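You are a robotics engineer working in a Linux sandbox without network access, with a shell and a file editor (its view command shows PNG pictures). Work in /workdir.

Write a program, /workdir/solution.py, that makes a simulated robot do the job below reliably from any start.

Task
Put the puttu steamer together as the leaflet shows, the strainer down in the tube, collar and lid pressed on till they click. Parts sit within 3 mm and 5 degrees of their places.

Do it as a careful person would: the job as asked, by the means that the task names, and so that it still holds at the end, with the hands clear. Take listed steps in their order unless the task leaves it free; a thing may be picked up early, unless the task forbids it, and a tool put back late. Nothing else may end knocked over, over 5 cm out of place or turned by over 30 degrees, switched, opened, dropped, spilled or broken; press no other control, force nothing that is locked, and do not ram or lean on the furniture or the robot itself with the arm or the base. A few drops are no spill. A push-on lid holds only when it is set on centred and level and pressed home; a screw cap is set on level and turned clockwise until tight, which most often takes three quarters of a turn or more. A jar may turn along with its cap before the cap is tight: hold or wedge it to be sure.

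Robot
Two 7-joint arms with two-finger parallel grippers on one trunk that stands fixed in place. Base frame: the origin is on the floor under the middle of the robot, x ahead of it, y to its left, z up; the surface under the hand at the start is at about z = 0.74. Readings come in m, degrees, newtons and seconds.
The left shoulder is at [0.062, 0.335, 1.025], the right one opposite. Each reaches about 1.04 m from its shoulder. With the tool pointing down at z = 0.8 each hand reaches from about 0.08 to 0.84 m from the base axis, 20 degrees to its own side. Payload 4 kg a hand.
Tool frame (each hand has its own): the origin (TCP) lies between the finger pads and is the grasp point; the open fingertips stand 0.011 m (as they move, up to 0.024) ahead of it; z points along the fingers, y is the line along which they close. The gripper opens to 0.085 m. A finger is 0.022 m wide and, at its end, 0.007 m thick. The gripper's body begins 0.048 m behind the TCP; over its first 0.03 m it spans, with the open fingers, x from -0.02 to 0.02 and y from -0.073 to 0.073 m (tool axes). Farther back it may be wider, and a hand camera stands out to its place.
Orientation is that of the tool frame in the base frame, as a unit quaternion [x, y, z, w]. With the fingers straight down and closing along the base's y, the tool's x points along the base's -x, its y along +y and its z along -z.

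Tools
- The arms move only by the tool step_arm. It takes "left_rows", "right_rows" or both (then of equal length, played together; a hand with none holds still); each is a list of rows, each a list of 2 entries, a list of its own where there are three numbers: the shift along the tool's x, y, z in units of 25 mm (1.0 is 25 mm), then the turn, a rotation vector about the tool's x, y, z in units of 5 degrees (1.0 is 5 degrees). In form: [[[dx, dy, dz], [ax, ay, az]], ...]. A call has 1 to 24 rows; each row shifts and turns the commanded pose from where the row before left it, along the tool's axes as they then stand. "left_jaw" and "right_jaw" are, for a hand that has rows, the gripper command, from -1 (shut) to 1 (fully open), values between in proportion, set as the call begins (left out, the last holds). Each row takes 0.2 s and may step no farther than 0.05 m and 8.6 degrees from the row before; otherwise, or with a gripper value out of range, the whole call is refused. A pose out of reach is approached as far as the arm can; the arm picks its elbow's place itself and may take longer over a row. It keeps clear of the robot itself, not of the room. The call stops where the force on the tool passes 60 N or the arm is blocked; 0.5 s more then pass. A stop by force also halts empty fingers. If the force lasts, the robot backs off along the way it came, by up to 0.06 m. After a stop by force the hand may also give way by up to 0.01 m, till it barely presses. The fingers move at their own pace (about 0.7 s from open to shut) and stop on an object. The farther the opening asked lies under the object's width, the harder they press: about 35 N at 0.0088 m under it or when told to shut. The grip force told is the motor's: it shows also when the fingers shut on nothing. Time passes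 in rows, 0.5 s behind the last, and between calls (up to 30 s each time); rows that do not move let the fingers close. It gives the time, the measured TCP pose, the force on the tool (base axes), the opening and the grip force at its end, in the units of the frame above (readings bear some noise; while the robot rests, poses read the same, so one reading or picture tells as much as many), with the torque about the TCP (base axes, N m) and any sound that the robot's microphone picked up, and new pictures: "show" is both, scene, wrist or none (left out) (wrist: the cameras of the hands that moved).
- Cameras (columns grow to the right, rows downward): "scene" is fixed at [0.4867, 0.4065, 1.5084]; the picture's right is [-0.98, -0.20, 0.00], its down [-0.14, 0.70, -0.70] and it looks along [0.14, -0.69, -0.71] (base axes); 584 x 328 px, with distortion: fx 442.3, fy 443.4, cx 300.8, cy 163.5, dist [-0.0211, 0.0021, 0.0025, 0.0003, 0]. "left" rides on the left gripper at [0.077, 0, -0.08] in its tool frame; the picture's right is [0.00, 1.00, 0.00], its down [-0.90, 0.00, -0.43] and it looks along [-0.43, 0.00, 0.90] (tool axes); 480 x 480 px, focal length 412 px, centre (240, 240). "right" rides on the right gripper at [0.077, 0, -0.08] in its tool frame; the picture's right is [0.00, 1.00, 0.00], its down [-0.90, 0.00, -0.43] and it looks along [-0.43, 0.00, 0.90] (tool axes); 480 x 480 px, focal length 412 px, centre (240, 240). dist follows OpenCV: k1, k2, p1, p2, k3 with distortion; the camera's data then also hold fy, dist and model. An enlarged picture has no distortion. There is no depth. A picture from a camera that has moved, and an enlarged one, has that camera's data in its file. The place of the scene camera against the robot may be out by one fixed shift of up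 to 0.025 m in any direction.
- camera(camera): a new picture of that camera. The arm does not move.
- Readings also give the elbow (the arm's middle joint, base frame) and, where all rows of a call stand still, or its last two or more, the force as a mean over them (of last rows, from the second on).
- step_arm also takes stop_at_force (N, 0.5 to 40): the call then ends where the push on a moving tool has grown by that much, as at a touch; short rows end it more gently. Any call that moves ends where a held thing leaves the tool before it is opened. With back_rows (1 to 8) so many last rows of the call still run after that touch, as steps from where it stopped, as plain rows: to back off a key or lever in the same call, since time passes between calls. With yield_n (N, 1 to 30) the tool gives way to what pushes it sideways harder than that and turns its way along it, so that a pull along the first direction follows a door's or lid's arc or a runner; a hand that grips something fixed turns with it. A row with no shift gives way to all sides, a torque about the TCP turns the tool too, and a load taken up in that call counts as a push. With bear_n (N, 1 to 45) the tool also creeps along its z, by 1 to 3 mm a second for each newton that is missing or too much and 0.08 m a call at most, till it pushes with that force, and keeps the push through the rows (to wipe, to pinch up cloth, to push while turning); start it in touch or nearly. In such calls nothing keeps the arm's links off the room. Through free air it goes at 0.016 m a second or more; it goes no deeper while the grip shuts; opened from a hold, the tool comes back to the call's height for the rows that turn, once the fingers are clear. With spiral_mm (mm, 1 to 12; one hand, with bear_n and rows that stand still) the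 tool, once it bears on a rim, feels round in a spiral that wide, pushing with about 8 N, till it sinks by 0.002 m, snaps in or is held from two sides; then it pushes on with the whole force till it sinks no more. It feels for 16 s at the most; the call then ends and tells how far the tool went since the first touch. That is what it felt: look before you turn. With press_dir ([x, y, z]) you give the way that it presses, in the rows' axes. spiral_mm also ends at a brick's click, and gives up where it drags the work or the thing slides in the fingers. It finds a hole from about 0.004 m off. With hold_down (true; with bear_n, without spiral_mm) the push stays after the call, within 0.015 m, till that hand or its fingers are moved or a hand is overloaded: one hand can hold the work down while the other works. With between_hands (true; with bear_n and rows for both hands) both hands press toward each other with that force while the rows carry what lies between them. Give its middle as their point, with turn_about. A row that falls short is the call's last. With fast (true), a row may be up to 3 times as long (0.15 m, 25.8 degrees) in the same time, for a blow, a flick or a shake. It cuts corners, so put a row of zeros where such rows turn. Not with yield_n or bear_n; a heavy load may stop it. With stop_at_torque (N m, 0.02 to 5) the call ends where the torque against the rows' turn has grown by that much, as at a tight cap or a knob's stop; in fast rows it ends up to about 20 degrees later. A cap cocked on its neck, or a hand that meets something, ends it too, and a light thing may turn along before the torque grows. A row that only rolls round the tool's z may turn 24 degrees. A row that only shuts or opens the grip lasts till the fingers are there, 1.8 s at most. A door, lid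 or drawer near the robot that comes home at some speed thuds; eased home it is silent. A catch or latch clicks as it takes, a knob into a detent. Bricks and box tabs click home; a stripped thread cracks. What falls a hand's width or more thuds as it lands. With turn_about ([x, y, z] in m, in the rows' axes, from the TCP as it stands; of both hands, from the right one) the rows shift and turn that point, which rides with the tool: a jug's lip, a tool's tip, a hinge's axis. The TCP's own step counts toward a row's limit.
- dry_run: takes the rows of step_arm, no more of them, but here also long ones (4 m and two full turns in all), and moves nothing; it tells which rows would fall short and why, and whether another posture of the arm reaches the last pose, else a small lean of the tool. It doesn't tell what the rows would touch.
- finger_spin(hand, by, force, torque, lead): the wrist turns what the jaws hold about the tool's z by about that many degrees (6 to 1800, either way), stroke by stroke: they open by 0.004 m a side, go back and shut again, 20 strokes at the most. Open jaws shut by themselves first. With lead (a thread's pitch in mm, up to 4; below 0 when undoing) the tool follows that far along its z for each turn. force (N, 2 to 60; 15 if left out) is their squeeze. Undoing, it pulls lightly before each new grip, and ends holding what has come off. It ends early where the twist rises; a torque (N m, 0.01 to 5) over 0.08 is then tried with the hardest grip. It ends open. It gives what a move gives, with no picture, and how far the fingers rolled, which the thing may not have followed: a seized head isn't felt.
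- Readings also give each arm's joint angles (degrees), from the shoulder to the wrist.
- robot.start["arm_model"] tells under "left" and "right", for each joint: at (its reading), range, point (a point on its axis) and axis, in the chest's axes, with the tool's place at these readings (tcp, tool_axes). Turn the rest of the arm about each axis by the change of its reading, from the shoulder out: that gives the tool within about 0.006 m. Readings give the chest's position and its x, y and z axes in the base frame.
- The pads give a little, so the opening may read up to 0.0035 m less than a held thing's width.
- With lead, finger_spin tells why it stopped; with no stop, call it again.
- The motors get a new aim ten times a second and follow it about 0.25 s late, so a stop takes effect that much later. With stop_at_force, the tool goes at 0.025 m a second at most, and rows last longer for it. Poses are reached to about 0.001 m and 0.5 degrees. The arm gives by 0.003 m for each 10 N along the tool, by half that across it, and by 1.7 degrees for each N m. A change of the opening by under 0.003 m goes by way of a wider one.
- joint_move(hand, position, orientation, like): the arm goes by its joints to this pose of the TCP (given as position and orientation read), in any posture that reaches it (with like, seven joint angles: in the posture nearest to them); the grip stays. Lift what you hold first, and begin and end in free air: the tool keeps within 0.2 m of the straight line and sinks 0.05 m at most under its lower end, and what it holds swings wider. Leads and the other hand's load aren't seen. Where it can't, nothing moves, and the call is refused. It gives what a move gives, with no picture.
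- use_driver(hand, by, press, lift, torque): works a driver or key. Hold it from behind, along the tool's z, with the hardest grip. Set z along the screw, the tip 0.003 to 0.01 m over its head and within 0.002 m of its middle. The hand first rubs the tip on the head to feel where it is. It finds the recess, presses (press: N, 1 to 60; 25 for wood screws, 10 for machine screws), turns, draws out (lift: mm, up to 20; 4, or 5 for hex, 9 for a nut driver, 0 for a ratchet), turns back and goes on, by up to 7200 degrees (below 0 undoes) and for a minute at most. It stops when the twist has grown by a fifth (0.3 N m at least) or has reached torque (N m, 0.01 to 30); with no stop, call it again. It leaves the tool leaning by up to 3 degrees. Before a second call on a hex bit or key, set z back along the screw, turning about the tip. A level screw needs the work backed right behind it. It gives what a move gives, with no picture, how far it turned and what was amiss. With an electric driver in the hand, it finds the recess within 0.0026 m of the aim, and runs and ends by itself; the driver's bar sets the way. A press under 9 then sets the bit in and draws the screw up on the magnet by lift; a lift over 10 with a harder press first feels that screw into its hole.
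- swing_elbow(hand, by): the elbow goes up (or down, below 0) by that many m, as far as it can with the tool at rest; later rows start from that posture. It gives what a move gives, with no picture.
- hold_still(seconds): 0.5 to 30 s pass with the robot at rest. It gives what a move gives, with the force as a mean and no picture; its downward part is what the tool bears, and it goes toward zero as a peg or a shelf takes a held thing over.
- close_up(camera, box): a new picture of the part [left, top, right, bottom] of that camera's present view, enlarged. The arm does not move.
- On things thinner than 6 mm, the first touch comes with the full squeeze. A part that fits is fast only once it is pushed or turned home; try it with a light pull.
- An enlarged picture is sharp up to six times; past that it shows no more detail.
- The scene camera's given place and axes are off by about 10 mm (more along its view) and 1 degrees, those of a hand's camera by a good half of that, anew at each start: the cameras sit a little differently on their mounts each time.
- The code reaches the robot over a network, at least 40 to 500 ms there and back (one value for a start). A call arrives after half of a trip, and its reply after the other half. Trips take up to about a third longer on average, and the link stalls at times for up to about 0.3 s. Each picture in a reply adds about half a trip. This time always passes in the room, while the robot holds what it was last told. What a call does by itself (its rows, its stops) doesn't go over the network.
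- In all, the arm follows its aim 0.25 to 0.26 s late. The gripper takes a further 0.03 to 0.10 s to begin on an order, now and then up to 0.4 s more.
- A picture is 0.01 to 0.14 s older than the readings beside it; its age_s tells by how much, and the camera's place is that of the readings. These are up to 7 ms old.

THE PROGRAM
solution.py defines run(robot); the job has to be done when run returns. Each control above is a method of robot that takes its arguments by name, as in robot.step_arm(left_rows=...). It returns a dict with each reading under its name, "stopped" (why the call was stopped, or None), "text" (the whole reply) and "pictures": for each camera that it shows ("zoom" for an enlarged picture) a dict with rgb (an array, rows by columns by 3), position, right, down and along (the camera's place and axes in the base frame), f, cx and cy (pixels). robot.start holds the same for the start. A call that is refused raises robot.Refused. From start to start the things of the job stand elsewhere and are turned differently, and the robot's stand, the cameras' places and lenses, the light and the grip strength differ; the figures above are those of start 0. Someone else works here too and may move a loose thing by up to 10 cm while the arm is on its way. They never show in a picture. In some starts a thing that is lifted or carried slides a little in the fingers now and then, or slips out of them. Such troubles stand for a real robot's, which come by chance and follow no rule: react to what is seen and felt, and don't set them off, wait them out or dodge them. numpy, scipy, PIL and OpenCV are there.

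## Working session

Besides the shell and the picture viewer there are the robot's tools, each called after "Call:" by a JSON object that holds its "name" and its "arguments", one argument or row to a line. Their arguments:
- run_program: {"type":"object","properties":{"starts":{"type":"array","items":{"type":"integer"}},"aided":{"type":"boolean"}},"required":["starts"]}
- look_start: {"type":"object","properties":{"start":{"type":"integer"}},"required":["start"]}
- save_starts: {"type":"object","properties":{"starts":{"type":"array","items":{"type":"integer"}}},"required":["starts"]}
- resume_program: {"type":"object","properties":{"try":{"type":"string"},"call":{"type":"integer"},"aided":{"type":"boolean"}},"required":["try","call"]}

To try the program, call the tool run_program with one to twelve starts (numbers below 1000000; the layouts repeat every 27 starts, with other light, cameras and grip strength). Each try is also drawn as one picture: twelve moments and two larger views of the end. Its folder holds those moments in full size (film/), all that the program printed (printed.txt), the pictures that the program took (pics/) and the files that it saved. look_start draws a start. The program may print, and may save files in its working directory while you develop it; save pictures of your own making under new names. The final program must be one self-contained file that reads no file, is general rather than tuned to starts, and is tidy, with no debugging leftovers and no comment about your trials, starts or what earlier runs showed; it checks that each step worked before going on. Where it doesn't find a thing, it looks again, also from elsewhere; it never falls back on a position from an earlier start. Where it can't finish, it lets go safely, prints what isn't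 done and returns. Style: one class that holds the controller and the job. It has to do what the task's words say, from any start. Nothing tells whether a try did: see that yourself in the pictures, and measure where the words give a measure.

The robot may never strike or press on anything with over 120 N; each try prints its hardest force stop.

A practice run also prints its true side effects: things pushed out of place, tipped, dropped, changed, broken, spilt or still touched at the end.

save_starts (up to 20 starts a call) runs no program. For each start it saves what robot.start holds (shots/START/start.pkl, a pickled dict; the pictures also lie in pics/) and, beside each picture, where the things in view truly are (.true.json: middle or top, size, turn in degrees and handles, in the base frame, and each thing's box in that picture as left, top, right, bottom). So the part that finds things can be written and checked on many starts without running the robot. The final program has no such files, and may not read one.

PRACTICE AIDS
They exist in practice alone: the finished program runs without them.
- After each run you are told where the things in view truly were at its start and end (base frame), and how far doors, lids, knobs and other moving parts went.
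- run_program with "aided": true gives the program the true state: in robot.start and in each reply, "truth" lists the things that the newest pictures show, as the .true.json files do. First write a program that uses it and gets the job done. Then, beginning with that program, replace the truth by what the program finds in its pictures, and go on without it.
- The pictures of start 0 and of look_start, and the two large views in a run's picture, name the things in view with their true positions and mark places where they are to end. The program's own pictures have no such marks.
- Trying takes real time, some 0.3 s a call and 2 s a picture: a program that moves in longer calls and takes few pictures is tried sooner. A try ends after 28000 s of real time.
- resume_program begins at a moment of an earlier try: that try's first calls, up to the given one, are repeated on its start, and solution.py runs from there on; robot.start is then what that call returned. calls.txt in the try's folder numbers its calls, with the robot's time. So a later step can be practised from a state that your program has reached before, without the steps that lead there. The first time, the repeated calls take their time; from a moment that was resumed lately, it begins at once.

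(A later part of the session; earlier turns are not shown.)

View /workdir/dev/v.png

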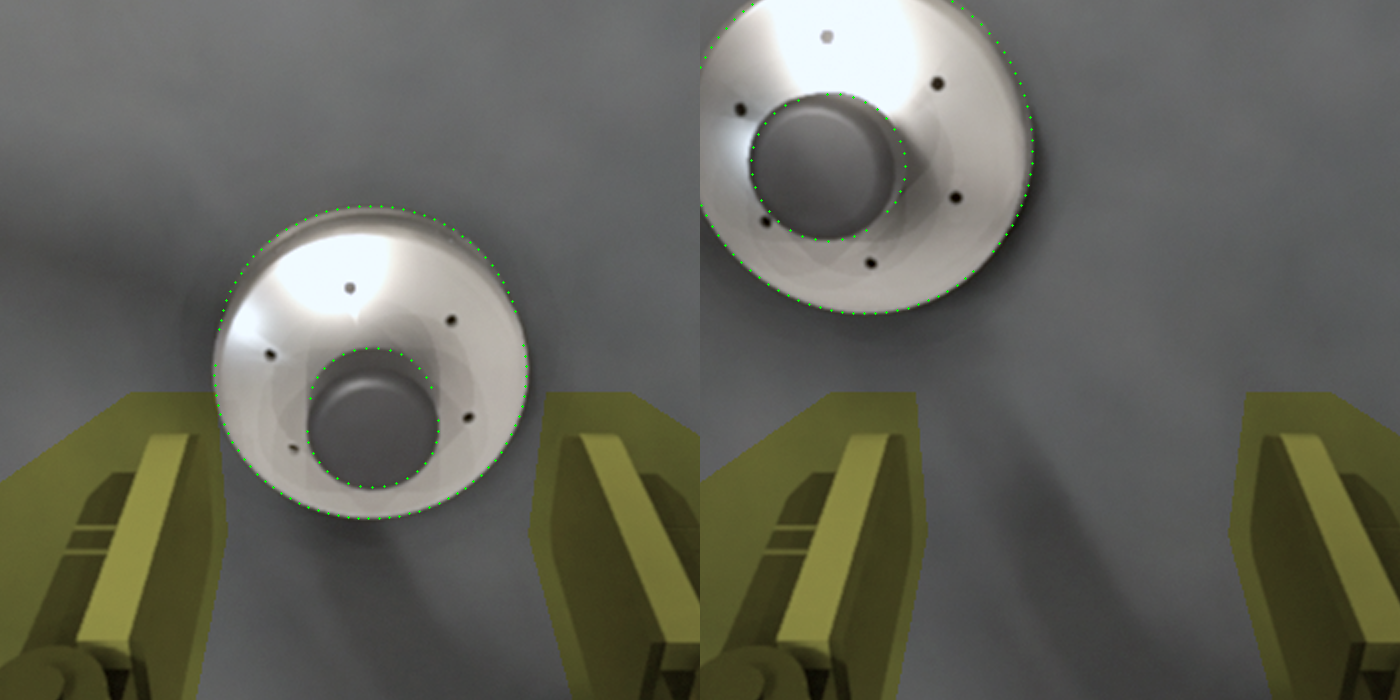

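```bash
cd /workdir; ls; ls runs dev; cat core.py
```

```text
__pycache__
core.py
dev
mk.sh
pics
runs
shots
solution.py
start0
dev:
base.py
handle.py
kin.py
meas.py
mont.py
motion.py
off.py
ov.txt
ov0.png
ov1.png
ov2.png
overview.py
show.py
side.py
t1.py
t2.py
t3.py
t4.py
t5.py
t6.py
tab.py
tail.py
v.png
vis.py

runs:
002_start1
004_start0
005_start0
006_start0
006_start1
006_start4
007_start0
"""Puts a puttu steamer together: collar on the pot, tube in the collar, strainer in the tube, lid on top.

The right arm works alone and is guided by its hand camera. All parts are round, so each is found by
fitting its circular edges. A pose is a pair (position, axes) in the base frame; a part's position is
the middle of its foot. Lengths are in metres.
"""
import cv2
import numpy as np
from scipy.spatial.transform import Rotation

UP = np.array([0.0, 0.0, 1.0])
LEVEL = np.eye(3)
STILL = [[0, 0, 0], [0, 0, 0]]
FULL_OPENING = 0.085
CAMERA_PLACE = np.array([0.077, 0.0, -0.08])
CAMERA_AXES = Rotation.from_euler("ZX", [90, -25.55], degrees=True).as_matrix()
MIDDLE = np.array([0.50, -0.25, 1.10])
EASY_POSTURE = [45, 10, 45, 90, -6, 68, 0]
LOOKOUTS = [((0.50, -0.28, 1.10), 0, 15), ((0.56, -0.08, 1.10), 50, 28),
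            ((0.64, -0.30, 1.08), -45, 28), ((0.45, -0.15, 1.08), -80, 5)]
MORE_LOOKOUTS = [((0.42, -0.33, 1.10), -20, 8), ((0.44, -0.02, 1.10), 20, 15),
                 ((0.68, -0.14, 1.10), 0, 32), ((0.55, -0.36, 1.10), -30, 25)]

# edges: (profile as (radius, height) points, +1 outline or -1 hole, +1 brighter or -1 darker inside, channel)
# body: the cylinders (radius, top) that hold the part; on, seat: what carries it and how high its foot then is
# width, grip, bite: where the pads take it (width, height) and how far the fingertips reach past that place
PARTS = {
    "pot": dict(
        edges=[([(0.039, 0.110)], 1, 0, "grey"), ([(0.0323, 0.110)], 1, 0, "grey")],
        body=[(0.076, 0.085), (0.040, 0.110)]),
    "collar": dict(
        edges=[([(0.0389, 0.023), (0.0386, 0.012)], 1, 1, "red"), ([(0.023, 0.021), (0.0236, 0.0)], -1, -1, "red")],
        body=[(0.039, 0.024)], on="pot", seat=0.098, width=0.078, grip=0.019, bite=0.005, opening=0.085, clicks=True),
    "tube": dict(
        edges=[([(0.029, 0.155)], 1, 1, "grey"), ([(0.0272, 0.155)], 1, -1, "grey")],
        body=[(0.029, 0.155)], on="collar", seat=0.006, width=0.058, grip=0.143, bite=0.011, opening=0.080, clicks=False),
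    "strainer": dict(
        edges=[([(0.0252, 0.0026)], 1, 1, "grey"), ([(0.0068, 0.1196), (0.0068, 0.107)], 1, 0, "grey")],
        body=[(0.025, 0.004), (0.007, 0.122)], on="tube", seat=0.019, width=0.014, grip=0.116, bite=0.006, opening=0.045, clicks=False),
    "lid": dict(
        edges=[([(0.0302, 0.015), (0.0318, 0.001)], 1, 0, "grey"), ([(0.0112, 0.036), (0.0112, 0.027)], 1, -1, "grey")],
        body=[(0.033, 0.020), (0.011, 0.039)], on="tube", seat=0.140, width=0.022, grip=0.032, bite=0.006, opening=0.050, clicks=True),
}
STEPS = ["collar", "tube", "strainer", "lid"]


def turn(vector):
    return cv2.Rodrigues(np.asarray(vector, float))[0]


def turn_between(a, b):
    return Rotation.from_matrix(b @ a.T).as_rotvec()


def hand_axes(heading, lean):
    """The tool's axes with the camera on top and the fingers leaning from straight down toward the heading."""
    return Rotation.from_euler("ZYZ", [heading, 180 - lean, 180], degrees=True).as_matrix()


def heading_of(axes):
    return np.degrees(np.arctan2(axes[0, 1], -axes[1, 1]))


def tilt_of(axes):
    return np.degrees(np.arccos(np.clip(axes[2, 2], -1, 1)))


def height_of(name):
    return PARTS[name]["body"][-1][1]


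def fingertip(opening):
    """How far the fingertips stand ahead of the TCP."""
    return np.sqrt(0.057 ** 2 - max(opening / 2 - 0.005, 0) ** 2) - 0.033


def hand_balls(opening):
    """Balls (x, y, z, radius) in the tool frame that together cover the hand and wrist."""
    balls = [(0, 0, -0.09, 0.044), (0, 0, -0.14, 0.047), (0, 0, -0.20, 0.048), (0, 0, -0.26, 0.048),
             (0.083, 0, -0.09, 0.022), (-0.045, 0, -0.095, 0.026)]
    for side in (-1, 1):
        balls += [(0, side * (opening / 2 + 0.001), fingertip(opening) - 0.009, 0.011),
                  (0, side * (opening / 2 + 0.011), -0.025, 0.016),
                  (0, side * (0.03 + opening / 4), -0.06, 0.023), (0.06, side * 0.025, -0.145, 0.028)]
    return np.array(balls)


def straight_path(start, goals, step):
    poses = [start]
    for position, axes in goals:
        p0, axes0 = poses[-1]
        spin = turn_between(axes0, axes)
        n = int(max(np.linalg.norm(position - p0) / step, np.degrees(np.linalg.norm(spin)) / 8)) + 1
        poses += [(p0 + (position - p0) * k / n, turn(spin * k / n) @ axes0) for k in range(1, n + 1)]
    return poses


def rows_along(poses):
    return [[(a0.T @ (p1 - p0) / 0.025).tolist(), (np.degrees(a0.T @ turn_between(a0, a1)) / 5).tolist()]
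            for (p0, a0), (p1, a1) in zip(poses, poses[1:])]


def project(view, points):
    x = (points - view["place"]) @ view["axes"]
    return view["centre"] + view["f"] * x[..., :2] / np.maximum(x[..., 2:], 1e-3)


def sample(image, pixels):
    at = pixels.reshape(len(pixels), -1, 2).astype(np.float32)
    values = cv2.remap(image, at, None, cv2.INTER_LINEAR, borderMode=cv2.BORDER_REPLICATE)
    return values.reshape(pixels.shape[:-1] + image.shape[2:])


def slope_across(image, pixels, direction):
    return (sample(image, pixels - 0.75 * direction) - sample(image, pixels + 0.75 * direction)) / 1.5


def edge_merit(image, pixels, normals, polarity):
    """Near 1 where an edge with that normal lies within a pixel, near 0 or below elsewhere."""
    normals = normals[..., None, :]
    line = pixels[..., None, :] + np.array([[-0.8], [0], [0.8]]) * normals
    across, along = slope_across(image, line, normals), slope_across(image, line, normals[..., ::-1] * (1, -1))
    if polarity:
        across = (across * polarity).clip(0)
    return ((across ** 2 - 2 * along ** 2) / (across ** 2 + along ** 2 + 4)).max(-1)


def blank_out(view, points):
    """Marks the picture as hidden behind the convex thing with these corners."""
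    hull = cv2.convexHull(project(view, points).clip(-5000, 5000).round().astype(np.int32))
    view["free"] = cv2.fillConvexPoly(view["free"].copy(), hull, 0)


def circles(profile, count):
    angle = np.linspace(0, 2 * np.pi, count, endpoint=False)
    return np.array([np.column_stack([r * np.cos(angle), r * np.sin(angle), np.full(count, z)]) for r, z in profile])


def outline(view, edge, pose):
    """The points of an edge in the part's frame, their pixels and their outward normals in the picture."""
    profile, side = edge[:2]
    local = circles(profile, int(np.clip(profile[0][0] * 3000, 32, 96)))
    pixels = project(view, local @ pose[1].T + pose[0])
    normals = (np.roll(pixels[0], -1, 0) - np.roll(pixels[0], 1, 0))[:, ::-1] * (1, -1)
    normals /= np.linalg.norm(normals, axis=1, keepdims=True).clip(1e-9)
    normals *= np.sign(((pixels[0] - pixels[0].mean(0)) * normals).sum())
    outermost = np.argmax(side * (pixels * normals).sum(2), 0), np.arange(len(normals))
    return local[outermost], pixels[outermost], normals


def trace(view, name, pose, reach):
    """Looks for the part's edges within reach pixels of where the pose puts them."""
    found = []
    for edge in PARTS[name]["edges"]:
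        local, pixels, normals = outline(view, edge, pose)
        shifts = np.arange(-reach - 0.5, reach + 0.51, 0.5)
        slope = slope_across(view[edge[3]], pixels[:, None] + shifts[:, None] * normals[:, None], normals[:, None])
        slope = slope * edge[2] if edge[2] else abs(slope)
        left, mid, right = slope[:, :-2], slope[:, 1:-1], slope[:, 2:]
        merit = np.sqrt(mid.clip(0)) * (1 - 0.6 * (shifts[1:-1] / (reach + 0.5)) ** 2)
        merit *= (mid >= left) & (mid > right) & (mid > 1.5)
        best = np.arange(len(pixels)), merit.argmax(1)
        shift = shifts[1:-1][best[1]] + 0.25 * (left - right)[best] / np.minimum((left - 2 * mid + right)[best], -1e-6)
        good = (merit[best] > 0) & (sample(view["free"], pixels) > 0)
        found.append((local[good], (pixels + shift[:, None] * normals)[good], normals[good]))
    return [np.concatenate(column) for column in zip(*found)]


def misfit(view, traced, pose):
    """The traced edges' distances from the model in pixels, their change per shift of a point, and the points."""
    local, pixels, normals = traced
    points = local @ pose[1].T + pose[0]
    x = (points - view["place"]) @ view["axes"]
    change = np.column_stack([normals, -(normals * x[:, :2]).sum(1) / x[:, 2]]) * view["f"] / x[:, 2:]
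    return ((pixels - project(view, points)) * normals).sum(1), change @ view["axes"].T, points


def fit(view, name, pose, rise=0.001, tilt=1e-4, reaches=(5, 3, 2, 1.5, 1.5)):
    """Fits the part to the picture; rise and tilt are how far its height and its axis may be off."""
    prior = 1 / np.array([0.02, 0.02, rise, tilt, tilt, 1e-4]) ** 2
    pivot = PARTS[name]["edges"][0][0][0][1] * UP
    moved = np.zeros(6)
    for reach in reaches:
        traced = trace(view, name, pose, reach)
        for _ in range(3):
            distance, change, points = misfit(view, traced, pose)
            centre = pose[0] + pose[1] @ pivot
            jacobian = np.c_[change, np.cross(points - centre, change)]
            weighted = jacobian.T / (1 + (distance / (0.35 * reach)) ** 2) ** 2
            step = np.linalg.solve(weighted @ jacobian + np.diag(prior), weighted @ distance - prior * moved)
            moved += step
            axes = turn(step[3:]) @ pose[1]
            pose = (centre + step[:3] - axes @ pivot, axes)
    merits, shown = [], []
    for edge in PARTS[name]["edges"]:
        _, pixels, normals = outline(view, edge, pose)
        seen = sample(view["free"], pixels) > 0
        merits.append(edge_merit(view[edge[3]], pixels, normals, edge[2])[seen].mean() if seen.sum() > 5 else 0.0)
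        shown.append(seen.mean())
    return dict(name=name, view=view, pose=pose, traced=traced, merits=np.array(merits), shown=np.array(shown))


def ring_places(view, name, level, near, within, count):
    """The likeliest places of the upright part whose foot is at the given level, from its widest edges."""
    edges = PARTS[name]["edges"]
    radius, height = np.mean(edges[0][0], 0)
    radii = [radius] + [e[0][0][0] for e in edges[1:] if abs(e[0][0][1] - height) < 0.005]
    cell = max((view["place"][2] - level - height) / view["f"], 0.0005)
    span = int((within + radius) / cell) + 6
    to_world = np.array([[cell, 0, near[0] - span * cell], [0, cell, near[1] - span * cell], [0, 0, level + height]])
    lens = np.array([[view["f"], 0, view["centre"][0]], [0, view["f"], view["centre"][1]], [0, 0, 1]])
    warp = lens @ view["axes"].T @ (to_world - np.outer(view["place"], UP))
    flat, free = (cv2.warpPerspective(image, warp, (2 * span + 1,) * 2, flags=cv2.INTER_LINEAR | cv2.WARP_INVERSE_MAP)
                  for image in (view[edges[0][3]], view["free"]))
    flat, free = cv2.GaussianBlur(flat, (0, 0), 0.6), cv2.erode(free, None).astype(np.float32)
    gx, gy = cv2.Sobel(flat, -1, 1, 0) / 8, cv2.Sobel(flat, -1, 0, 1) / 8
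    weight = free / (gx ** 2 + gy ** 2 + 4)
    k = np.arange(-int(radius / cell) - 4, int(radius / cell) + 5)
    offset = k + 1j * k[:, None]
    ring = sum(np.exp(-0.5 * (abs(offset) - r / cell) ** 2) for r in radii)
    doubled = ring * np.exp(2j * np.angle(offset))
    cosine, sine, cover = (cv2.filter2D(field, -1, kernel.astype(np.float32), borderType=cv2.BORDER_CONSTANT) for field, kernel in
                           [((gx ** 2 - gy ** 2) * weight, doubled.real), (2 * gx * gy * weight, doubled.imag), (free, ring)])
    score = (cosine + sine) / np.maximum(cover, 0.6 * ring.sum())
    score *= cv2.circle(np.zeros_like(score), (span, span), int(within / cell), 1, -1)
    places = []
    for _ in range(count):
        _, best, _, spot = cv2.minMaxLoc(score)
        if best > 0.25:
            places.append(to_world @ (*spot, 1) - height * UP)
        cv2.circle(score, spot, int(0.006 / cell), 0, -1)
    return places


def is_steel(found):
    view, (foot, axes) = found["view"], found["pose"]
    radius, height = PARTS[found["name"]]["edges"][0][0][0]
    pixels = project(view, circles([(0.9 * radius, height)], 48)[0] @ axes.T + foot)
    red, _, blue = sample(view["rgb"], pixels).T
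    return np.median((red - blue) / (red + 10)) < 0.3


def sightings(view, name, level, near, within, count=4):
    """The fits of the upright part that the picture bears out, the best first."""
    fits = [fit(view, name, (place, LEVEL)) for place in ring_places(view, name, level, near, within, count)]
    fits = [f for f in fits if f["merits"][0] > 0.55 and f["merits"][1] > 0.4 and f["shown"].min() > 0.45
            and (name == "collar" or is_steel(f))]
    return sorted(fits, key=lambda f: -f["merits"].sum())


class SteamerAssembler:
    def __init__(self, robot):
        self.robot = robot
        self.now = robot.start
        model = robot.start["arm_model"]["right"]
        chest, chest_axes = np.array(robot.start["chest position"]), np.array(robot.start["chest axes"])
        self.model_angles, self.limits = np.array(model["at"]), np.array(model["range"])
        self.pivots, self.hinges = np.array(model["point"]) @ chest_axes + chest, np.array(model["axis"]) @ chest_axes
        self.model_pose = (np.array(model["tcp"]) @ chest_axes + chest,
                           Rotation.from_matrix((np.array(model["tool_axes"]) @ chest_axes).T).as_matrix())
        self.mount_error = np.zeros(6)
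        self.sag = np.zeros(3)
        self.counter = 0.74
        self.wall = self.pivots[1, 1] - 0.165
        self.handle = None
        self.view = None
        self.places = {}
        self.held = None
        self.in_hand = None
        self.done = []

    # ---- moving ----

    def call(self, control, **arguments):
        self.now = getattr(self.robot, control)(**arguments)
        self.view = None
        if "right" in self.now["pictures"]:
            self.view = self.make_view(self.now["pictures"]["right"])
            self.sag = self.view["hand"][0] - self.now["right_position"]
        return self.now["stopped"]

    def hand(self):
        """The hand's pose; the camera's place includes the arm's sag, which the plain reading lacks."""
        if self.view:
            return self.view["hand"]
        return self.now["right_position"] + self.sag, Rotation.from_quat(self.now["right_orientation"]).as_matrix()

    def move(self, *goals, step=0.04, look=True, **options):
        """Goes through the goals on straight lines; returns why it was stopped, if it was."""
        rows = rows_along(straight_path(self.hand(), goals, step)) + [STILL] * (2 if look else 0)
        for first in range(0, len(rows), 24):
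            show = "wrist" if look and first + 24 >= len(rows) else "none"
            stopped = self.call("step_arm", right_rows=rows[first:first + 24], show=show, **options)
< truncated lines 338-428 >
...lf.held else None
        opening = max(self.now["right_width"], (options.get("right_jaw", -1) + 1) / 2 * FULL_OPENING)
        waypoints = self.route(self.hand(), goal, self.angles(), opening, load)[0]
        if waypoints is None:
            self.call("swing_elbow", hand="right", by=0.15)
            waypoints = self.route(self.hand(), goal, self.angles(), opening, load)[0]
        return waypoints is not None and not self.move(*waypoints, **options)

    def grasp_pose(self, name, foot, axes):
        part = PARTS[name]
        return foot + part["grip"] * UP - axes[:, 2] * (fingertip(part["width"]) - part["bite"]), axes

    def hover_pose(self, name, foot, axes, gap):
        """Straight above the grasp, with the fingertips that far above the part."""
        part = PARTS[name]
        return self.grasp_pose(name, foot + (height_of(name) - part["grip"] + part["bite"] + gap) * UP, axes)

    def seat_of(self, name):
        return self.places[PARTS[name]["on"]] + PARTS[name]["seat"] * UP

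    def mouth_of(self, name):
        base = PARTS[name]["on"]
        return self.places[base] + height_of(base) * UP

    def stand_off(self, name, heading):
        """Where a held part waits so that the camera sees the mouth past it."""
        return self.mouth_of(name) + turn(np.radians(heading) * UP) @ (-0.072, 0, 0.03)

    def plan(self, name):
        """Picks the hand's axes for taking the part and its heading for setting it in, both with the same lean."""
        part, foot = PARTS[name], self.places[name]
        outward = self.places["pot"] - self.pivots[1]
        outward = np.degrees(np.arctan2(outward[1], outward[0]))
        things, options = self.obstacles(without=[name]), []
        for lean in range(0, 41, 5):
            settings = []
            for heading in outward + np.array([0, -25, 25]):
                axes = hand_axes(heading, lean)
                stops = [self.grasp_pose(name, p, axes) for p in (self.stand_off(name, heading), self.mouth_of(name) + 0.02 * UP, self.seat_of(name))]
                path = straight_path((MIDDLE, hand_axes(0, 15)), stops, 0.08)
                settings.append((min(self.rehearse(path, np.array(EASY_POSTURE, float))[1], 15), -abs(heading - outward), heading))
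            set_spare, _, set_heading = max(settings)
            for heading in range(-120, 121, 15):
                axes = hand_axes(heading, lean)
                way = [self.hover_pose(name, foot, axes, 0.06), self.grasp_pose(name, foot, axes)]
                gap = self.clearance(straight_path(way[0], way[1:], 0.02), part["opening"], things).min()
                merit = 1500 * min(gap, 0.025) + 2 * set_spare - (1.5 if name == "strainer" else 0.4) * abs(lean - 10) - 0.04 * abs(heading)
                if gap > 0.003 and set_spare > 3:
                    options.append((merit, set_heading, way))
        best = (-np.inf, None, None)
        for merit, set_heading, (hover, grasp) in sorted(options, key=lambda option: -option[0]):
            if merit + 30 <= best[0]:
                break
            angles, spare, gap = self.rehearse(straight_path((MIDDLE, hand_axes(0, 15)), [hover, grasp], 0.08), np.array(EASY_POSTURE, float))
            if spare > 3 and gap > 0.01 and merit + 2 * min(spare, 15) > best[0]:
                best = (merit + 2 * min(spare, 15), grasp[1], set_heading)
        return best[1:]

    # ---- seeing ----

    def make_view(self, picture):
        rgb = picture["rgb"].astype(np.float32)
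        brightness = rgb.sum(2)
        neutral = np.median(rgb[brightness <= np.median(brightness)], 0).clip(1)
        rgb *= neutral.mean() / neutral
        axes = Rotation.from_matrix(np.column_stack([picture[key] for key in ("right", "down", "along")])).as_matrix()
        tool_axes = axes @ CAMERA_AXES.T
        view = dict(told=(np.array(picture["position"]), axes), f=picture["f"], rgb=rgb,
                    centre=np.array([picture["cx"], picture["cy"]]) - 0.5,
                    hand=(picture["position"] - tool_axes @ CAMERA_PLACE, tool_axes),
                    grey=cv2.GaussianBlur(16 * np.sqrt(rgb.mean(2)), (0, 0), 0.7),
                    red=cv2.GaussianBlur(rgb[..., 0] - rgb[..., 1:].max(2), (0, 0), 0.7),
                    free=np.pad(np.ones(np.subtract(brightness.shape, 8), np.uint8), 4))
        self.correct(view)
        half, tip = self.now["right_width"] / 2, fingertip(self.now["right_width"]) + 0.002
        finger = np.array([(0.013, half - 0.002, tip), (0.013, half + 0.010, tip), (0.013, half - 0.002, -0.05),
                           (0.020, half + 0.030, -0.03), (0.020, half + 0.030, -0.05)])
        for side in (-1, 1):
            blank_out(view, np.r_[finger * (1, side, 1), finger * (-1, side, 1)] @ tool_axes.T + view["hand"][0])
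        return view

    def correct(self, view):
        place, axes = view["told"]
        view["place"], view["axes"] = place + axes @ self.mount_error[:3], axes @ turn(self.mount_error[3:])

    def level_of(self, name):
        return self.seat_of(name)[2] if name in self.done else self.counter

    def best_group(self, views, name):
        """The sightings of the part, one a view, that agree best on a place."""
        seen = [sightings(view, name, self.level_of(name), view["place"] + 0.4 * view["axes"][:, 2], 0.32) for view in views]
        groups = [[next(iter(near)) for near in ([f for f in fits if np.linalg.norm(f["pose"][0] - seed["pose"][0]) < 0.025]
                                                 for fits in seen) if near] for fits in seen for seed in fits]
        return max(groups, key=lambda group: sum(f["merits"].sum() - 1 for f in group), default=[])

    def calibrate(self, groups):
        """Finds the camera's mounting error and the counter's height that make all views of each part agree."""
        start = np.r_[np.zeros(6), 0.74, np.ravel([np.mean([f["pose"][0][:2] for f in group], 0) for group in groups])]
        prior = 1 / np.r_[[0.004] * 3, [0.007] * 3, 0.001, [1.0] * 2 * len(groups)] ** 2 * 20
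        x = start.copy()
        for softness in (8, 4, 2, 1, 1, 0.7, 0.7):
            matrix, vector = np.diag(prior), prior * (start - x)
            for i, group in enumerate(groups):
                for found in group:
                    view = found["view"]
                    self.correct(view)
                    distance, change, points = misfit(view, found["traced"], (np.r_[x[7 + 2 * i:9 + 2 * i], x[6]], LEVEL))
                    jacobian = np.zeros((len(distance), len(x)))
                    jacobian[:, :3] = -change @ view["axes"]
                    jacobian[:, 3:6] = -np.cross(points - view["place"], change) @ view["axes"]
                    jacobian[:, 6], jacobian[:, 7 + 2 * i:9 + 2 * i] = change[:, 2], change[:, :2]
                    weighted = jacobian.T / (1 + (distance / softness) ** 2)
                    matrix, vector = matrix + weighted @ jacobian, vector + weighted @ distance
            x += np.linalg.solve(matrix, vector)
            self.mount_error, self.counter = x[:6].copy(), x[6]
        for i, group in enumerate(groups):
            self.places[group[0]["name"]] = np.r_[x[7 + 2 * i:9 + 2 * i], x[6]]

    def find_handle(self, views):
        """The direction of the pot's handle, from its two long edges."""
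        angle = np.radians(np.arange(0, 360, 0.5))
        way = np.column_stack([np.cos(angle), np.sin(angle), 0 * angle])[:, None]
        spine = self.places["pot"] + way * np.linspace(0.085, 0.172, 24)[:, None] + np.outer(np.linspace(0.072, 0.092, 24), UP)
        score = 0
        for view in views:
            for side in (-0.01, 0.01):
                pixels = project(view, spine + side * np.cross(UP, way))
                normals = (pixels[:, -1:] - pixels[:, :1])[..., ::-1] * (1, -1)
                normals /= np.linalg.norm(normals, axis=2, keepdims=True)
                score += (edge_merit(view["grey"], pixels, normals, 0) * (sample(view["free"], pixels) > 0)).mean(1)
        return way[np.argmax(score), 0]

    def find_wall(self, views):
        """The y of the bright wall that ends the dark counter on the right."""
        ys = np.arange(-0.35, -0.75, -0.002)
        x, y = np.meshgrid(np.arange(0.35, 0.8, 0.005), ys)
        strips = []
        for view in views:
            pixels = project(view, np.dstack([x, y, np.full_like(x, self.counter)]))
            strips.append(np.ma.array(sample(view["grey"], pixels), mask=sample(view["free"], pixels) == 0))
        profile = np.ma.median(np.ma.hstack(strips), 1).filled(np.inf)
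        return ys[np.argmax(np.r_[profile[:-1] > 1.25 * np.median(profile[:30]), True])] + 0.012

    def get_ready(self):
        """Takes the left hand out of the way and turns the right one round, away from the wall."""
        left = np.array(self.now["left_position"]), Rotation.from_quat(self.now["left_orientation"]).as_matrix()
        if left[0][1] < 0.3:
            self.call("step_arm", left_rows=rows_along(straight_path(left, [(np.array([0.48, 0.36, 1.08]), left[1])], 0.04)))
        way, inward, ahead = -np.sign(self.angles()[6]), MIDDLE - (0.04, 0, 0.02), hand_axes(0, 15)
        heading = heading_of(self.hand()[1])
        self.move((inward, hand_axes(heading + 25 * way, 0)), (inward, hand_axes(heading + 100 * way, 0)), (MIDDLE, ahead), look=False)
        self.call("joint_move", hand="right", position=MIDDLE.tolist(),
                  orientation=Rotation.from_matrix(ahead).as_quat().tolist(), like=EASY_POSTURE)

    def survey(self):
        """Finds all parts, the handle and the wall, and calibrates the camera on the way."""
        views, groups = [], {}
        for lookouts in (LOOKOUTS, MORE_LOOKOUTS):
            for position, heading, lean in lookouts:
                self.move((np.array(position), hand_axes(heading, lean)))
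                views.append(self.look())
            groups = {name: self.best_group(views, name) for name in PARTS}
            if all(groups.values()):
                break
        if not groups["pot"]:
            raise RuntimeError("the pot was not found")
        self.calibrate([group for group in groups.values() if group])
        self.handle, self.wall = self.find_handle(views), self.find_wall(views)

    def locate(self, name, within):
        """Updates the part's place from the present picture; returns how far it was off, or None if it is not seen."""
        view, guess = dict(self.look()), self.places[name]
        if self.held:
            foot, axes = self.held_pose()
            for radius, top in PARTS[self.held]["body"]:
                blank_out(view, circles([(radius + 0.002, 0), (radius + 0.002, top)], 24).reshape(-1, 3) @ axes.T + foot)
        seen = sightings(view, name, self.level_of(name), guess, within)
        if not seen:
            return None
        self.places[name] = seen[0]["pose"][0]
        return np.linalg.norm(self.places[name][:2] - guess[:2])

    def held_pose(self):
        position, axes = self.hand()
        return position + axes @ self.in_hand[0], axes @ self.in_hand[1]

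    def hold_at(self, pose):
        position, axes = self.hand()
        self.in_hand = axes.T @ (pose[0] - position), axes.T @ pose[1]

    def check_hold(self):
        """Measures how the held part sits in the fingers; returns whether it is still there."""
        view = self.look()
        if self.now["right_width"] < PARTS[self.held]["width"] - 0.006:
            return False
        found = fit(view, self.held, self.held_pose(), rise=0.005, tilt=0.05, reaches=(12, 8, 5, 3, 2, 1.5, 1.5))
        self.hold_at(found["pose"])
        return True

    # ---- the job ----

    def hand_pose_for(self, foot, heading=None):
        """The hand's pose that has the held part upright with its foot there."""
        axes, axis = self.hand()[1], self.held_pose()[1][:, 2]
        axes = turn(np.cross(axis, UP)) @ axes
        if heading is not None:
            axes = turn(np.radians(heading - heading_of(axes)) * UP) @ axes
        return foot - axes @ self.in_hand[0], axes

    def take(self, name):
        """Picks the part up; returns the heading for setting it in, or None if it has to be tried again."""
        part = PARTS[name]
        axes, set_heading = self.plan(name)
        if axes is None:
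            raise RuntimeError(f"there is no safe way to take the {name}")
        if not self.travel(self.hover_pose(name, self.places[name], axes, 0.06), right_jaw=2 * part["opening"] / FULL_OPENING - 1):
            return None
        off = self.locate(name, 0.13)
        if off is None or off > 0.015:
            return None
        self.move(self.hover_pose(name, self.places[name], axes, 0.012))
        off = self.locate(name, 0.13)
        if off is None or off > 0.008:
            return None
        for _ in range(3):
            goal = self.hover_pose(name, self.places[name], axes, 0.008)
            self.move(goal)
            self.locate(name, 0.01)
            if np.linalg.norm((self.hover_pose(name, self.places[name], axes, 0.008)[0] - self.hand()[0])[:2]) < 0.001:
                break
        self.move(self.grasp_pose(name, self.places[name], axes), step=0.004, stop_at_force=5)
        self.set_fingers(0, look=True)
        self.held = name
        self.hold_at((self.places[name], LEVEL))
        self.check_hold()
        self.shift(0.03 * UP, step=0.01)
        if not self.check_hold():
            raise RuntimeError("lost")
        return set_heading

    def set_in(self, name, heading):
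        part = PARTS[name]
        self.travel(self.hand_pose_for(self.stand_off(name, heading), heading))
        if not self.check_hold():
            raise RuntimeError("lost")
        if self.locate(part["on"], 0.02) is None:
            raise RuntimeError("no base")
        self.move(self.hand_pose_for(self.mouth_of(name) + 0.02 * UP), step=0.02)
        for _ in range(4):
            self.check_hold()
            self.move(self.hand_pose_for(self.mouth_of(name) + 0.005 * UP), step=0.01)
            if np.linalg.norm((self.held_pose()[0] - self.mouth_of(name))[:2]) < 0.0006:
                break
        self.move(self.hand_pose_for(self.seat_of(name) - 0.005 * UP), step=0.003, stop_at_force=4)
        self.check_hold()
        if part["clicks"]:
            self.call("step_arm", right_rows=[STILL] * 10, bear_n=25, press_dir=(self.hand()[1].T @ -UP).tolist(), show="wrist")
            self.check_hold()
        self.set_fingers(part["width"] + (0.006 if name == "strainer" else 0.012), look=True)
        self.places[name] = self.seat_of(name)
        self.held = None
        self.done.append(name)
        self.shift(0.04 * UP, step=0.01)

    def assemble(self):
        self.get_ready()
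        self.survey()
        for name in STEPS:
            for _ in range(4):
                heading = self.take(name)
                if heading is not None:
                    break
            self.set_in(name, heading)


def run(robot):
    SteamerAssembler(robot).assemble()
```

```bash
cd /workdir; cat dev/tail.py; cat mk.sh; cat dev/off.py
```

```text
# ======== development logging (not part of the final program) ========
import pickle as _pickle, time as _time, traceback as _tb, functools as _ft
_LOG, _TRUE, _OUT = [], {}, open("dev.txt", "w")
_KEYS = {"steamer pot": "pot", "steamer tube": "tube", "strainer": "strainer", "rubber collar": "collar", "steamer lid": "lid"}
np.set_printoptions(precision=1, suppress=True, linewidth=200)
def _p(*a):
    print(*a, file=_OUT, flush=True)
def _truth(r):
    for t in r.get("truth") or []:
        for k, n in _KEYS.items():
            if t["name"].endswith(k): _TRUE[n] = dict(t, t=r.get("t"))
def _cmp(name, pose):
    t = _TRUE.get(name)
    s = f"foot {pose[0] * 1000} tilt {tilt_of(pose[1]):.1f}"
    if not t: return s
    c = np.array(t["centre"], float)
    if name == "pot": c -= Rotation.from_euler("z", t["yaw"], degrees=True).apply([0.018, 0.0385, 0])
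    return s + f" | err {(pose[0] + pose[1][:, 2] * height_of(name) / 2 - c) * 1000} true tilt {t['tilt']} (t={t['t']})"
_STD = ("t", "stopped", "text", "pictures", "truth", "chest position", "chest axes", "right joints allow a turn about the tool's z of", "left joints allow a turn about the tool's z of")
class _Spy:
    def __init__(s, robot): s._r = robot; s.start = robot.start; s.Refused = robot.Refused; s.n = 0; _truth(robot.start); _LOG.append(dict(tag="start", reply=dict(robot.start), truth=dict(_TRUE), pic=robot.start["pictures"].get("right")))
    def __getattr__(s, name):
        def f(**k):
            r = getattr(s._r, name)(**k); s.n += 1; _truth(r)
            _LOG.append(dict(tag=f"{name[:4]}", args=k, reply=dict(r), truth=dict(_TRUE), pic=next(iter(r["pictures"].values()), None)))
            kk = {a: (len(b) if a.endswith("rows") else np.round(b, 2).tolist() if isinstance(b, (list, float)) else b) for a, b in k.items() if a not in ("hand", "show", "like", "orientation")}
            extra = [l for l in r["text"].split("\n") if l and not l.startswith(("left_", "right_", "t:", "chest", "truth", "right joints allow", "left joints allow", "stops so far"))]
            if "right_position" in r:
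                _p(f"[{s.n}] t={r['t']} {name} {kk} p={np.array(r['right_position']) * 1000} F={r['right_force']} w={r['right_width'] * 1000:.1f}", "STOP " + r["stopped"] if r["stopped"] else "", *extra)
            return r
        return f
def _wrap(name, after):
    if not hasattr(SteamerAssembler, name): return
    g = getattr(SteamerAssembler, name)
    def h(self, *a, **k):
        t0 = _time.process_time(); r = g(self, *a, **k)
        _p("    ", name, after(self, r, *a), f"({_time.process_time() - t0:.1f}s)" if _time.process_time() - t0 > 1 else ""); return r
    setattr(SteamerAssembler, name, h)
_last = {}
_fit0 = fit
def fit(*a, **k):
    r = _fit0(*a, **k); _last[r["name"]] = r; return r
_wrap("survey", lambda s, r: f"mount {s.mount_error[:3] * 1000} {np.degrees(s.mount_error[3:]).round(2).tolist()} counter {s.counter:.4f} wall {s.wall:.3f} handle {np.degrees(np.arctan2(s.handle[1], s.handle[0])):.0f}\n" + "\n".join(f"        {n} " + _cmp(n, (p, LEVEL)) for n, p in s.places.items()))
_wrap("plan", lambda s, r, n, *a: f"{n} " + ("none" if r[0] is None else f"heading {heading_of(r[0]):.0f} lean {180 - tilt_of(r[0]):.0f} set {r[1]:.0f}"))
_wrap("locate", lambda s, r, n, *a: f"{n} None" if r is None else f"{n} off {r * 1000:.1f} " + _cmp(n, (s.places[n], LEVEL)))
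_wrap("check_hold", lambda s, r, *a: f"{r} " + (f"in hand {s.in_hand[0] * 1000} " + _cmp(s.held, s.held_pose()) + f" merits {_last[s.held]['merits'].round(2).tolist()} shown {_last[s.held]['shown'].round(2).tolist()}" if s.held and s.held in _last else ""))
_wrap("travel", lambda s, r, *a: f"{r} q={s.angles().round()} elbow y {s.now['right_elbow'][1]}")
#EXTRA#
_run0 = run
def run(robot):
    try:
        _run0(_Spy(robot))
    except Exception:
        _p(_tb.format_exc()); print(_tb.format_exc()[-300:])
    finally:
        _p("END", {n: (t["centre"], t["tilt"]) for n, t in _TRUE.items()})
        _pickle.dump(_LOG, open("log.pkl", "wb"))
#!/bin/bash
cd /workdir; cat core.py dev/tail.py > solution.py; python3 -m py_compile solution.py
import sys,pickle,importlib.util,numpy as np,cv2
from PIL import Image
sys.path.insert(0,'/workdir')
import core
from core import *
np.set_printoptions(precision=2,suppress=True,linewidth=170)
class Rb: pass
def load(run):
    L=pickle.load(open(f'/workdir/runs/{run}/log.pkl','rb')); r=Rb(); r.start=L[0]['reply']; s=SteamerAssembler(r)
    return L,s
def view(s,L,i):
    s.now=L[i]['reply']; s.view=s.make_view(L[i]['reply']['pictures']['right']); return s.view
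def surveyed(run):
    L,s=load(run); idx=[i for i,l in enumerate(L) if i and l['pic'] is not None][:4]
    V=[view(s,L,i) for i in idx]; G={n:s.best_group(V,n) for n in PARTS}; s.calibrate([g for g in G.values() if g]); s.handle,s.wall=s.find_handle(V),s.find_wall(V)
    return L,s
def draw(v,fits=(),k=2,gamma=0.75):
    im=(255*(v['rgb']/255).clip(0,1)**gamma).astype(np.uint8); im[v['free']==0]//=np.array([1,1,2],np.uint8)
    im=cv2.resize(im,None,fx=k,fy=k,interpolation=cv2.INTER_CUBIC)
    for name,pose in fits:
        for e in PARTS[name]['edges']:
            for u in outline(v,e,pose)[1]: cv2.circle(im,tuple(((u+.5)*k).astype(int).tolist()),1,(0,255,0),-1)
    return im
def save(ims,cols=4):
    ims=list(ims)
    while len(ims)%cols and len(ims)>cols: ims.append(ims[0]*0)
    Image.fromarray(np.vstack([np.hstack(ims[i:i+cols]) for i in range(0,len(ims),cols)])).save('/workdir/dev/v.png')
```

```bash
cd /workdir; sed -n 255,365p core.py
```

```text
        model = robot.start["arm_model"]["right"]
        chest, chest_axes = np.array(robot.start["chest position"]), np.array(robot.start["chest axes"])
        self.model_angles, self.limits = np.array(model["at"]), np.array(model["range"])
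        self.pivots, self.hinges = np.array(model["point"]) @ chest_axes + chest, np.array(model["axis"]) @ chest_axes
        self.model_pose = (np.array(model["tcp"]) @ chest_axes + chest,
                           Rotation.from_matrix((np.array(model["tool_axes"]) @ chest_axes).T).as_matrix())
        self.mount_error = np.zeros(6)
        self.sag = np.zeros(3)
        self.counter = 0.74
        self.wall = self.pivots[1, 1] - 0.165
        self.handle = None
        self.view = None
        self.places = {}
        self.held = None
        self.in_hand = None
        self.done = []

    # ---- moving ----

    def call(self, control, **arguments):
        self.now = getattr(self.robot, control)(**arguments)
        self.view = None
        if "right" in self.now["pictures"]:
            self.view = self.make_view(self.now["pictures"]["right"])
            self.sag = self.view["hand"][0] - self.now["right_position"]
        return self.now["stopped"]

    def hand(self):
        """The hand's pose; the camera's place includes the arm's sag, which the plain reading lacks."""
        if self.view:
            return self.view["hand"]
        return self.now["right_position"] + self.sag, Rotation.from_quat(self.now["right_orientation"]).as_matrix()

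    def move(self, *goals, step=0.04, look=True, **options):
        """Goes through the goals on straight lines; returns why it was stopped, if it was."""
        rows = rows_along(straight_path(self.hand(), goals, step)) + [STILL] * (2 if look else 0)
        for first in range(0, len(rows), 24):
            show = "wrist" if look and first + 24 >= len(rows) else "none"
            stopped = self.call("step_arm", right_rows=rows[first:first + 24], show=show, **options)
            if stopped:
                return stopped
        return None

    def shift(self, by, **options):
        position, axes = self.hand()
        return self.move((position + by, axes), **options)

    def set_fingers(self, opening, look=False):
        jaw = float(np.clip(2 * opening / FULL_OPENING - 1, -1, 1))
        return self.call("step_arm", right_rows=[STILL] * 3, right_jaw=jaw, show="wrist" if look else "none")

    def look(self):
        if not self.view:
            self.call("step_arm", right_rows=[STILL], show="wrist")
        return self.view

    # ---- planning ----

    def forward(self, angles):
        rotation, shift, pivots, hinges = LEVEL, np.zeros(3), np.empty((7, 3)), np.empty((7, 3))
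        for i, angle in enumerate(np.radians(angles - self.model_angles)):
            pivots[i], hinges[i] = rotation @ self.pivots[i] + shift, rotation @ self.hinges[i]
            rotation = rotation @ turn(self.hinges[i] * angle)
            shift = pivots[i] - rotation @ self.pivots[i]
        return rotation @ self.model_pose[0] + shift, rotation @ self.model_pose[1], pivots, hinges

    def rehearse(self, poses, angles):
        """Follows the poses as the arm would; gives the end posture and the least spare angle and wall gap."""
        spare, gap = np.inf, np.inf
        for position, axes in poses:
            for _ in range(10):
                p, a, pivots, hinges = self.forward(angles)
                error = np.r_[position - p, 0.3 * cv2.Rodrigues(axes @ a.T)[0].ravel()]
                if error @ error < 1e-6:
                    break
                jacobian = np.r_[np.cross(hinges, p - pivots).T, 0.3 * hinges.T]
                angles = angles + np.degrees(jacobian.T @ np.linalg.solve(jacobian @ jacobian.T + 1e-4 * np.eye(6), error))
            else:
                return angles, -np.inf, -np.inf
            spare = min(spare, (angles - self.limits[:, 0]).min(), (self.limits[:, 1] - angles).min(),
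                        angles[3] - 12, abs(angles[5]) - 10)
            gap = min(gap, pivots[2:6, 1].min() - 0.065 - self.wall)
        return angles, spare, gap

    def obstacles(self, without=()):
        """Upright cylinders (x, y, radius, top) that cover the things on the counter."""
        things = [(*foot[:2], radius, foot[2] + top) for name, foot in self.places.items() if name not in without
                  for radius, top in PARTS[name]["body"]]
        pot = self.places["pot"]
        things += [(*(pot + self.handle * out)[:2], 0.014, pot[2] + 0.105) for out in np.arange(0.08, 0.18, 0.018)]
        return np.array(things)

    def clearance(self, poses, opening, things, load=None):
        """For each pose the least gap between the hand with its load (name, foot in the hand) and the room."""
        positions, axes = np.array([p for p, _ in poses]), np.array([a for _, a in poses])
        balls = hand_balls(opening)
        centres, across, below = positions[:, None] + balls[:, :3] @ axes.transpose(0, 2, 1), 0 * balls[:, 3], balls[:, 3]
        if load:
            centres = np.concatenate([centres, (positions + axes @ load[1])[:, None]], 1)
            across, below = np.r_[across, PARTS[load[0]]["body"][0][0]], np.r_[below, 0]
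        side = np.linalg.norm(centres[:, :, None, :2] - things[:, :2], axis=3) - things[:, 2] - across[:, None]
        over = centres[:, :, None, 2] - things[:, 3]
        gaps = np.where((side > 0) & (over > 0), np.hypot(side, over), np.maximum(side, over)) - below[:, None]
        return np.minimum(gaps.min((1, 2)), (centres[..., 1] - across - below - self.wall).min(1))

    def route(self, start, goal, angles, opening, load=None):
        """Waypoints to the goal that keep clear of everything, with the end posture and the least spare angle."""
        things = self.obstacles(without=load[:1] if load else ())
        needed = min(0.025, self.clearance([start, goal], opening, things, load).min() - 0.002)
        spin, lowest = turn_between(start[1], goal[1]), max(start[0][2], goal[0][2])
        ahead = turn(-np.radians(heading_of(goal[1])) * UP) @ goal[1]
```

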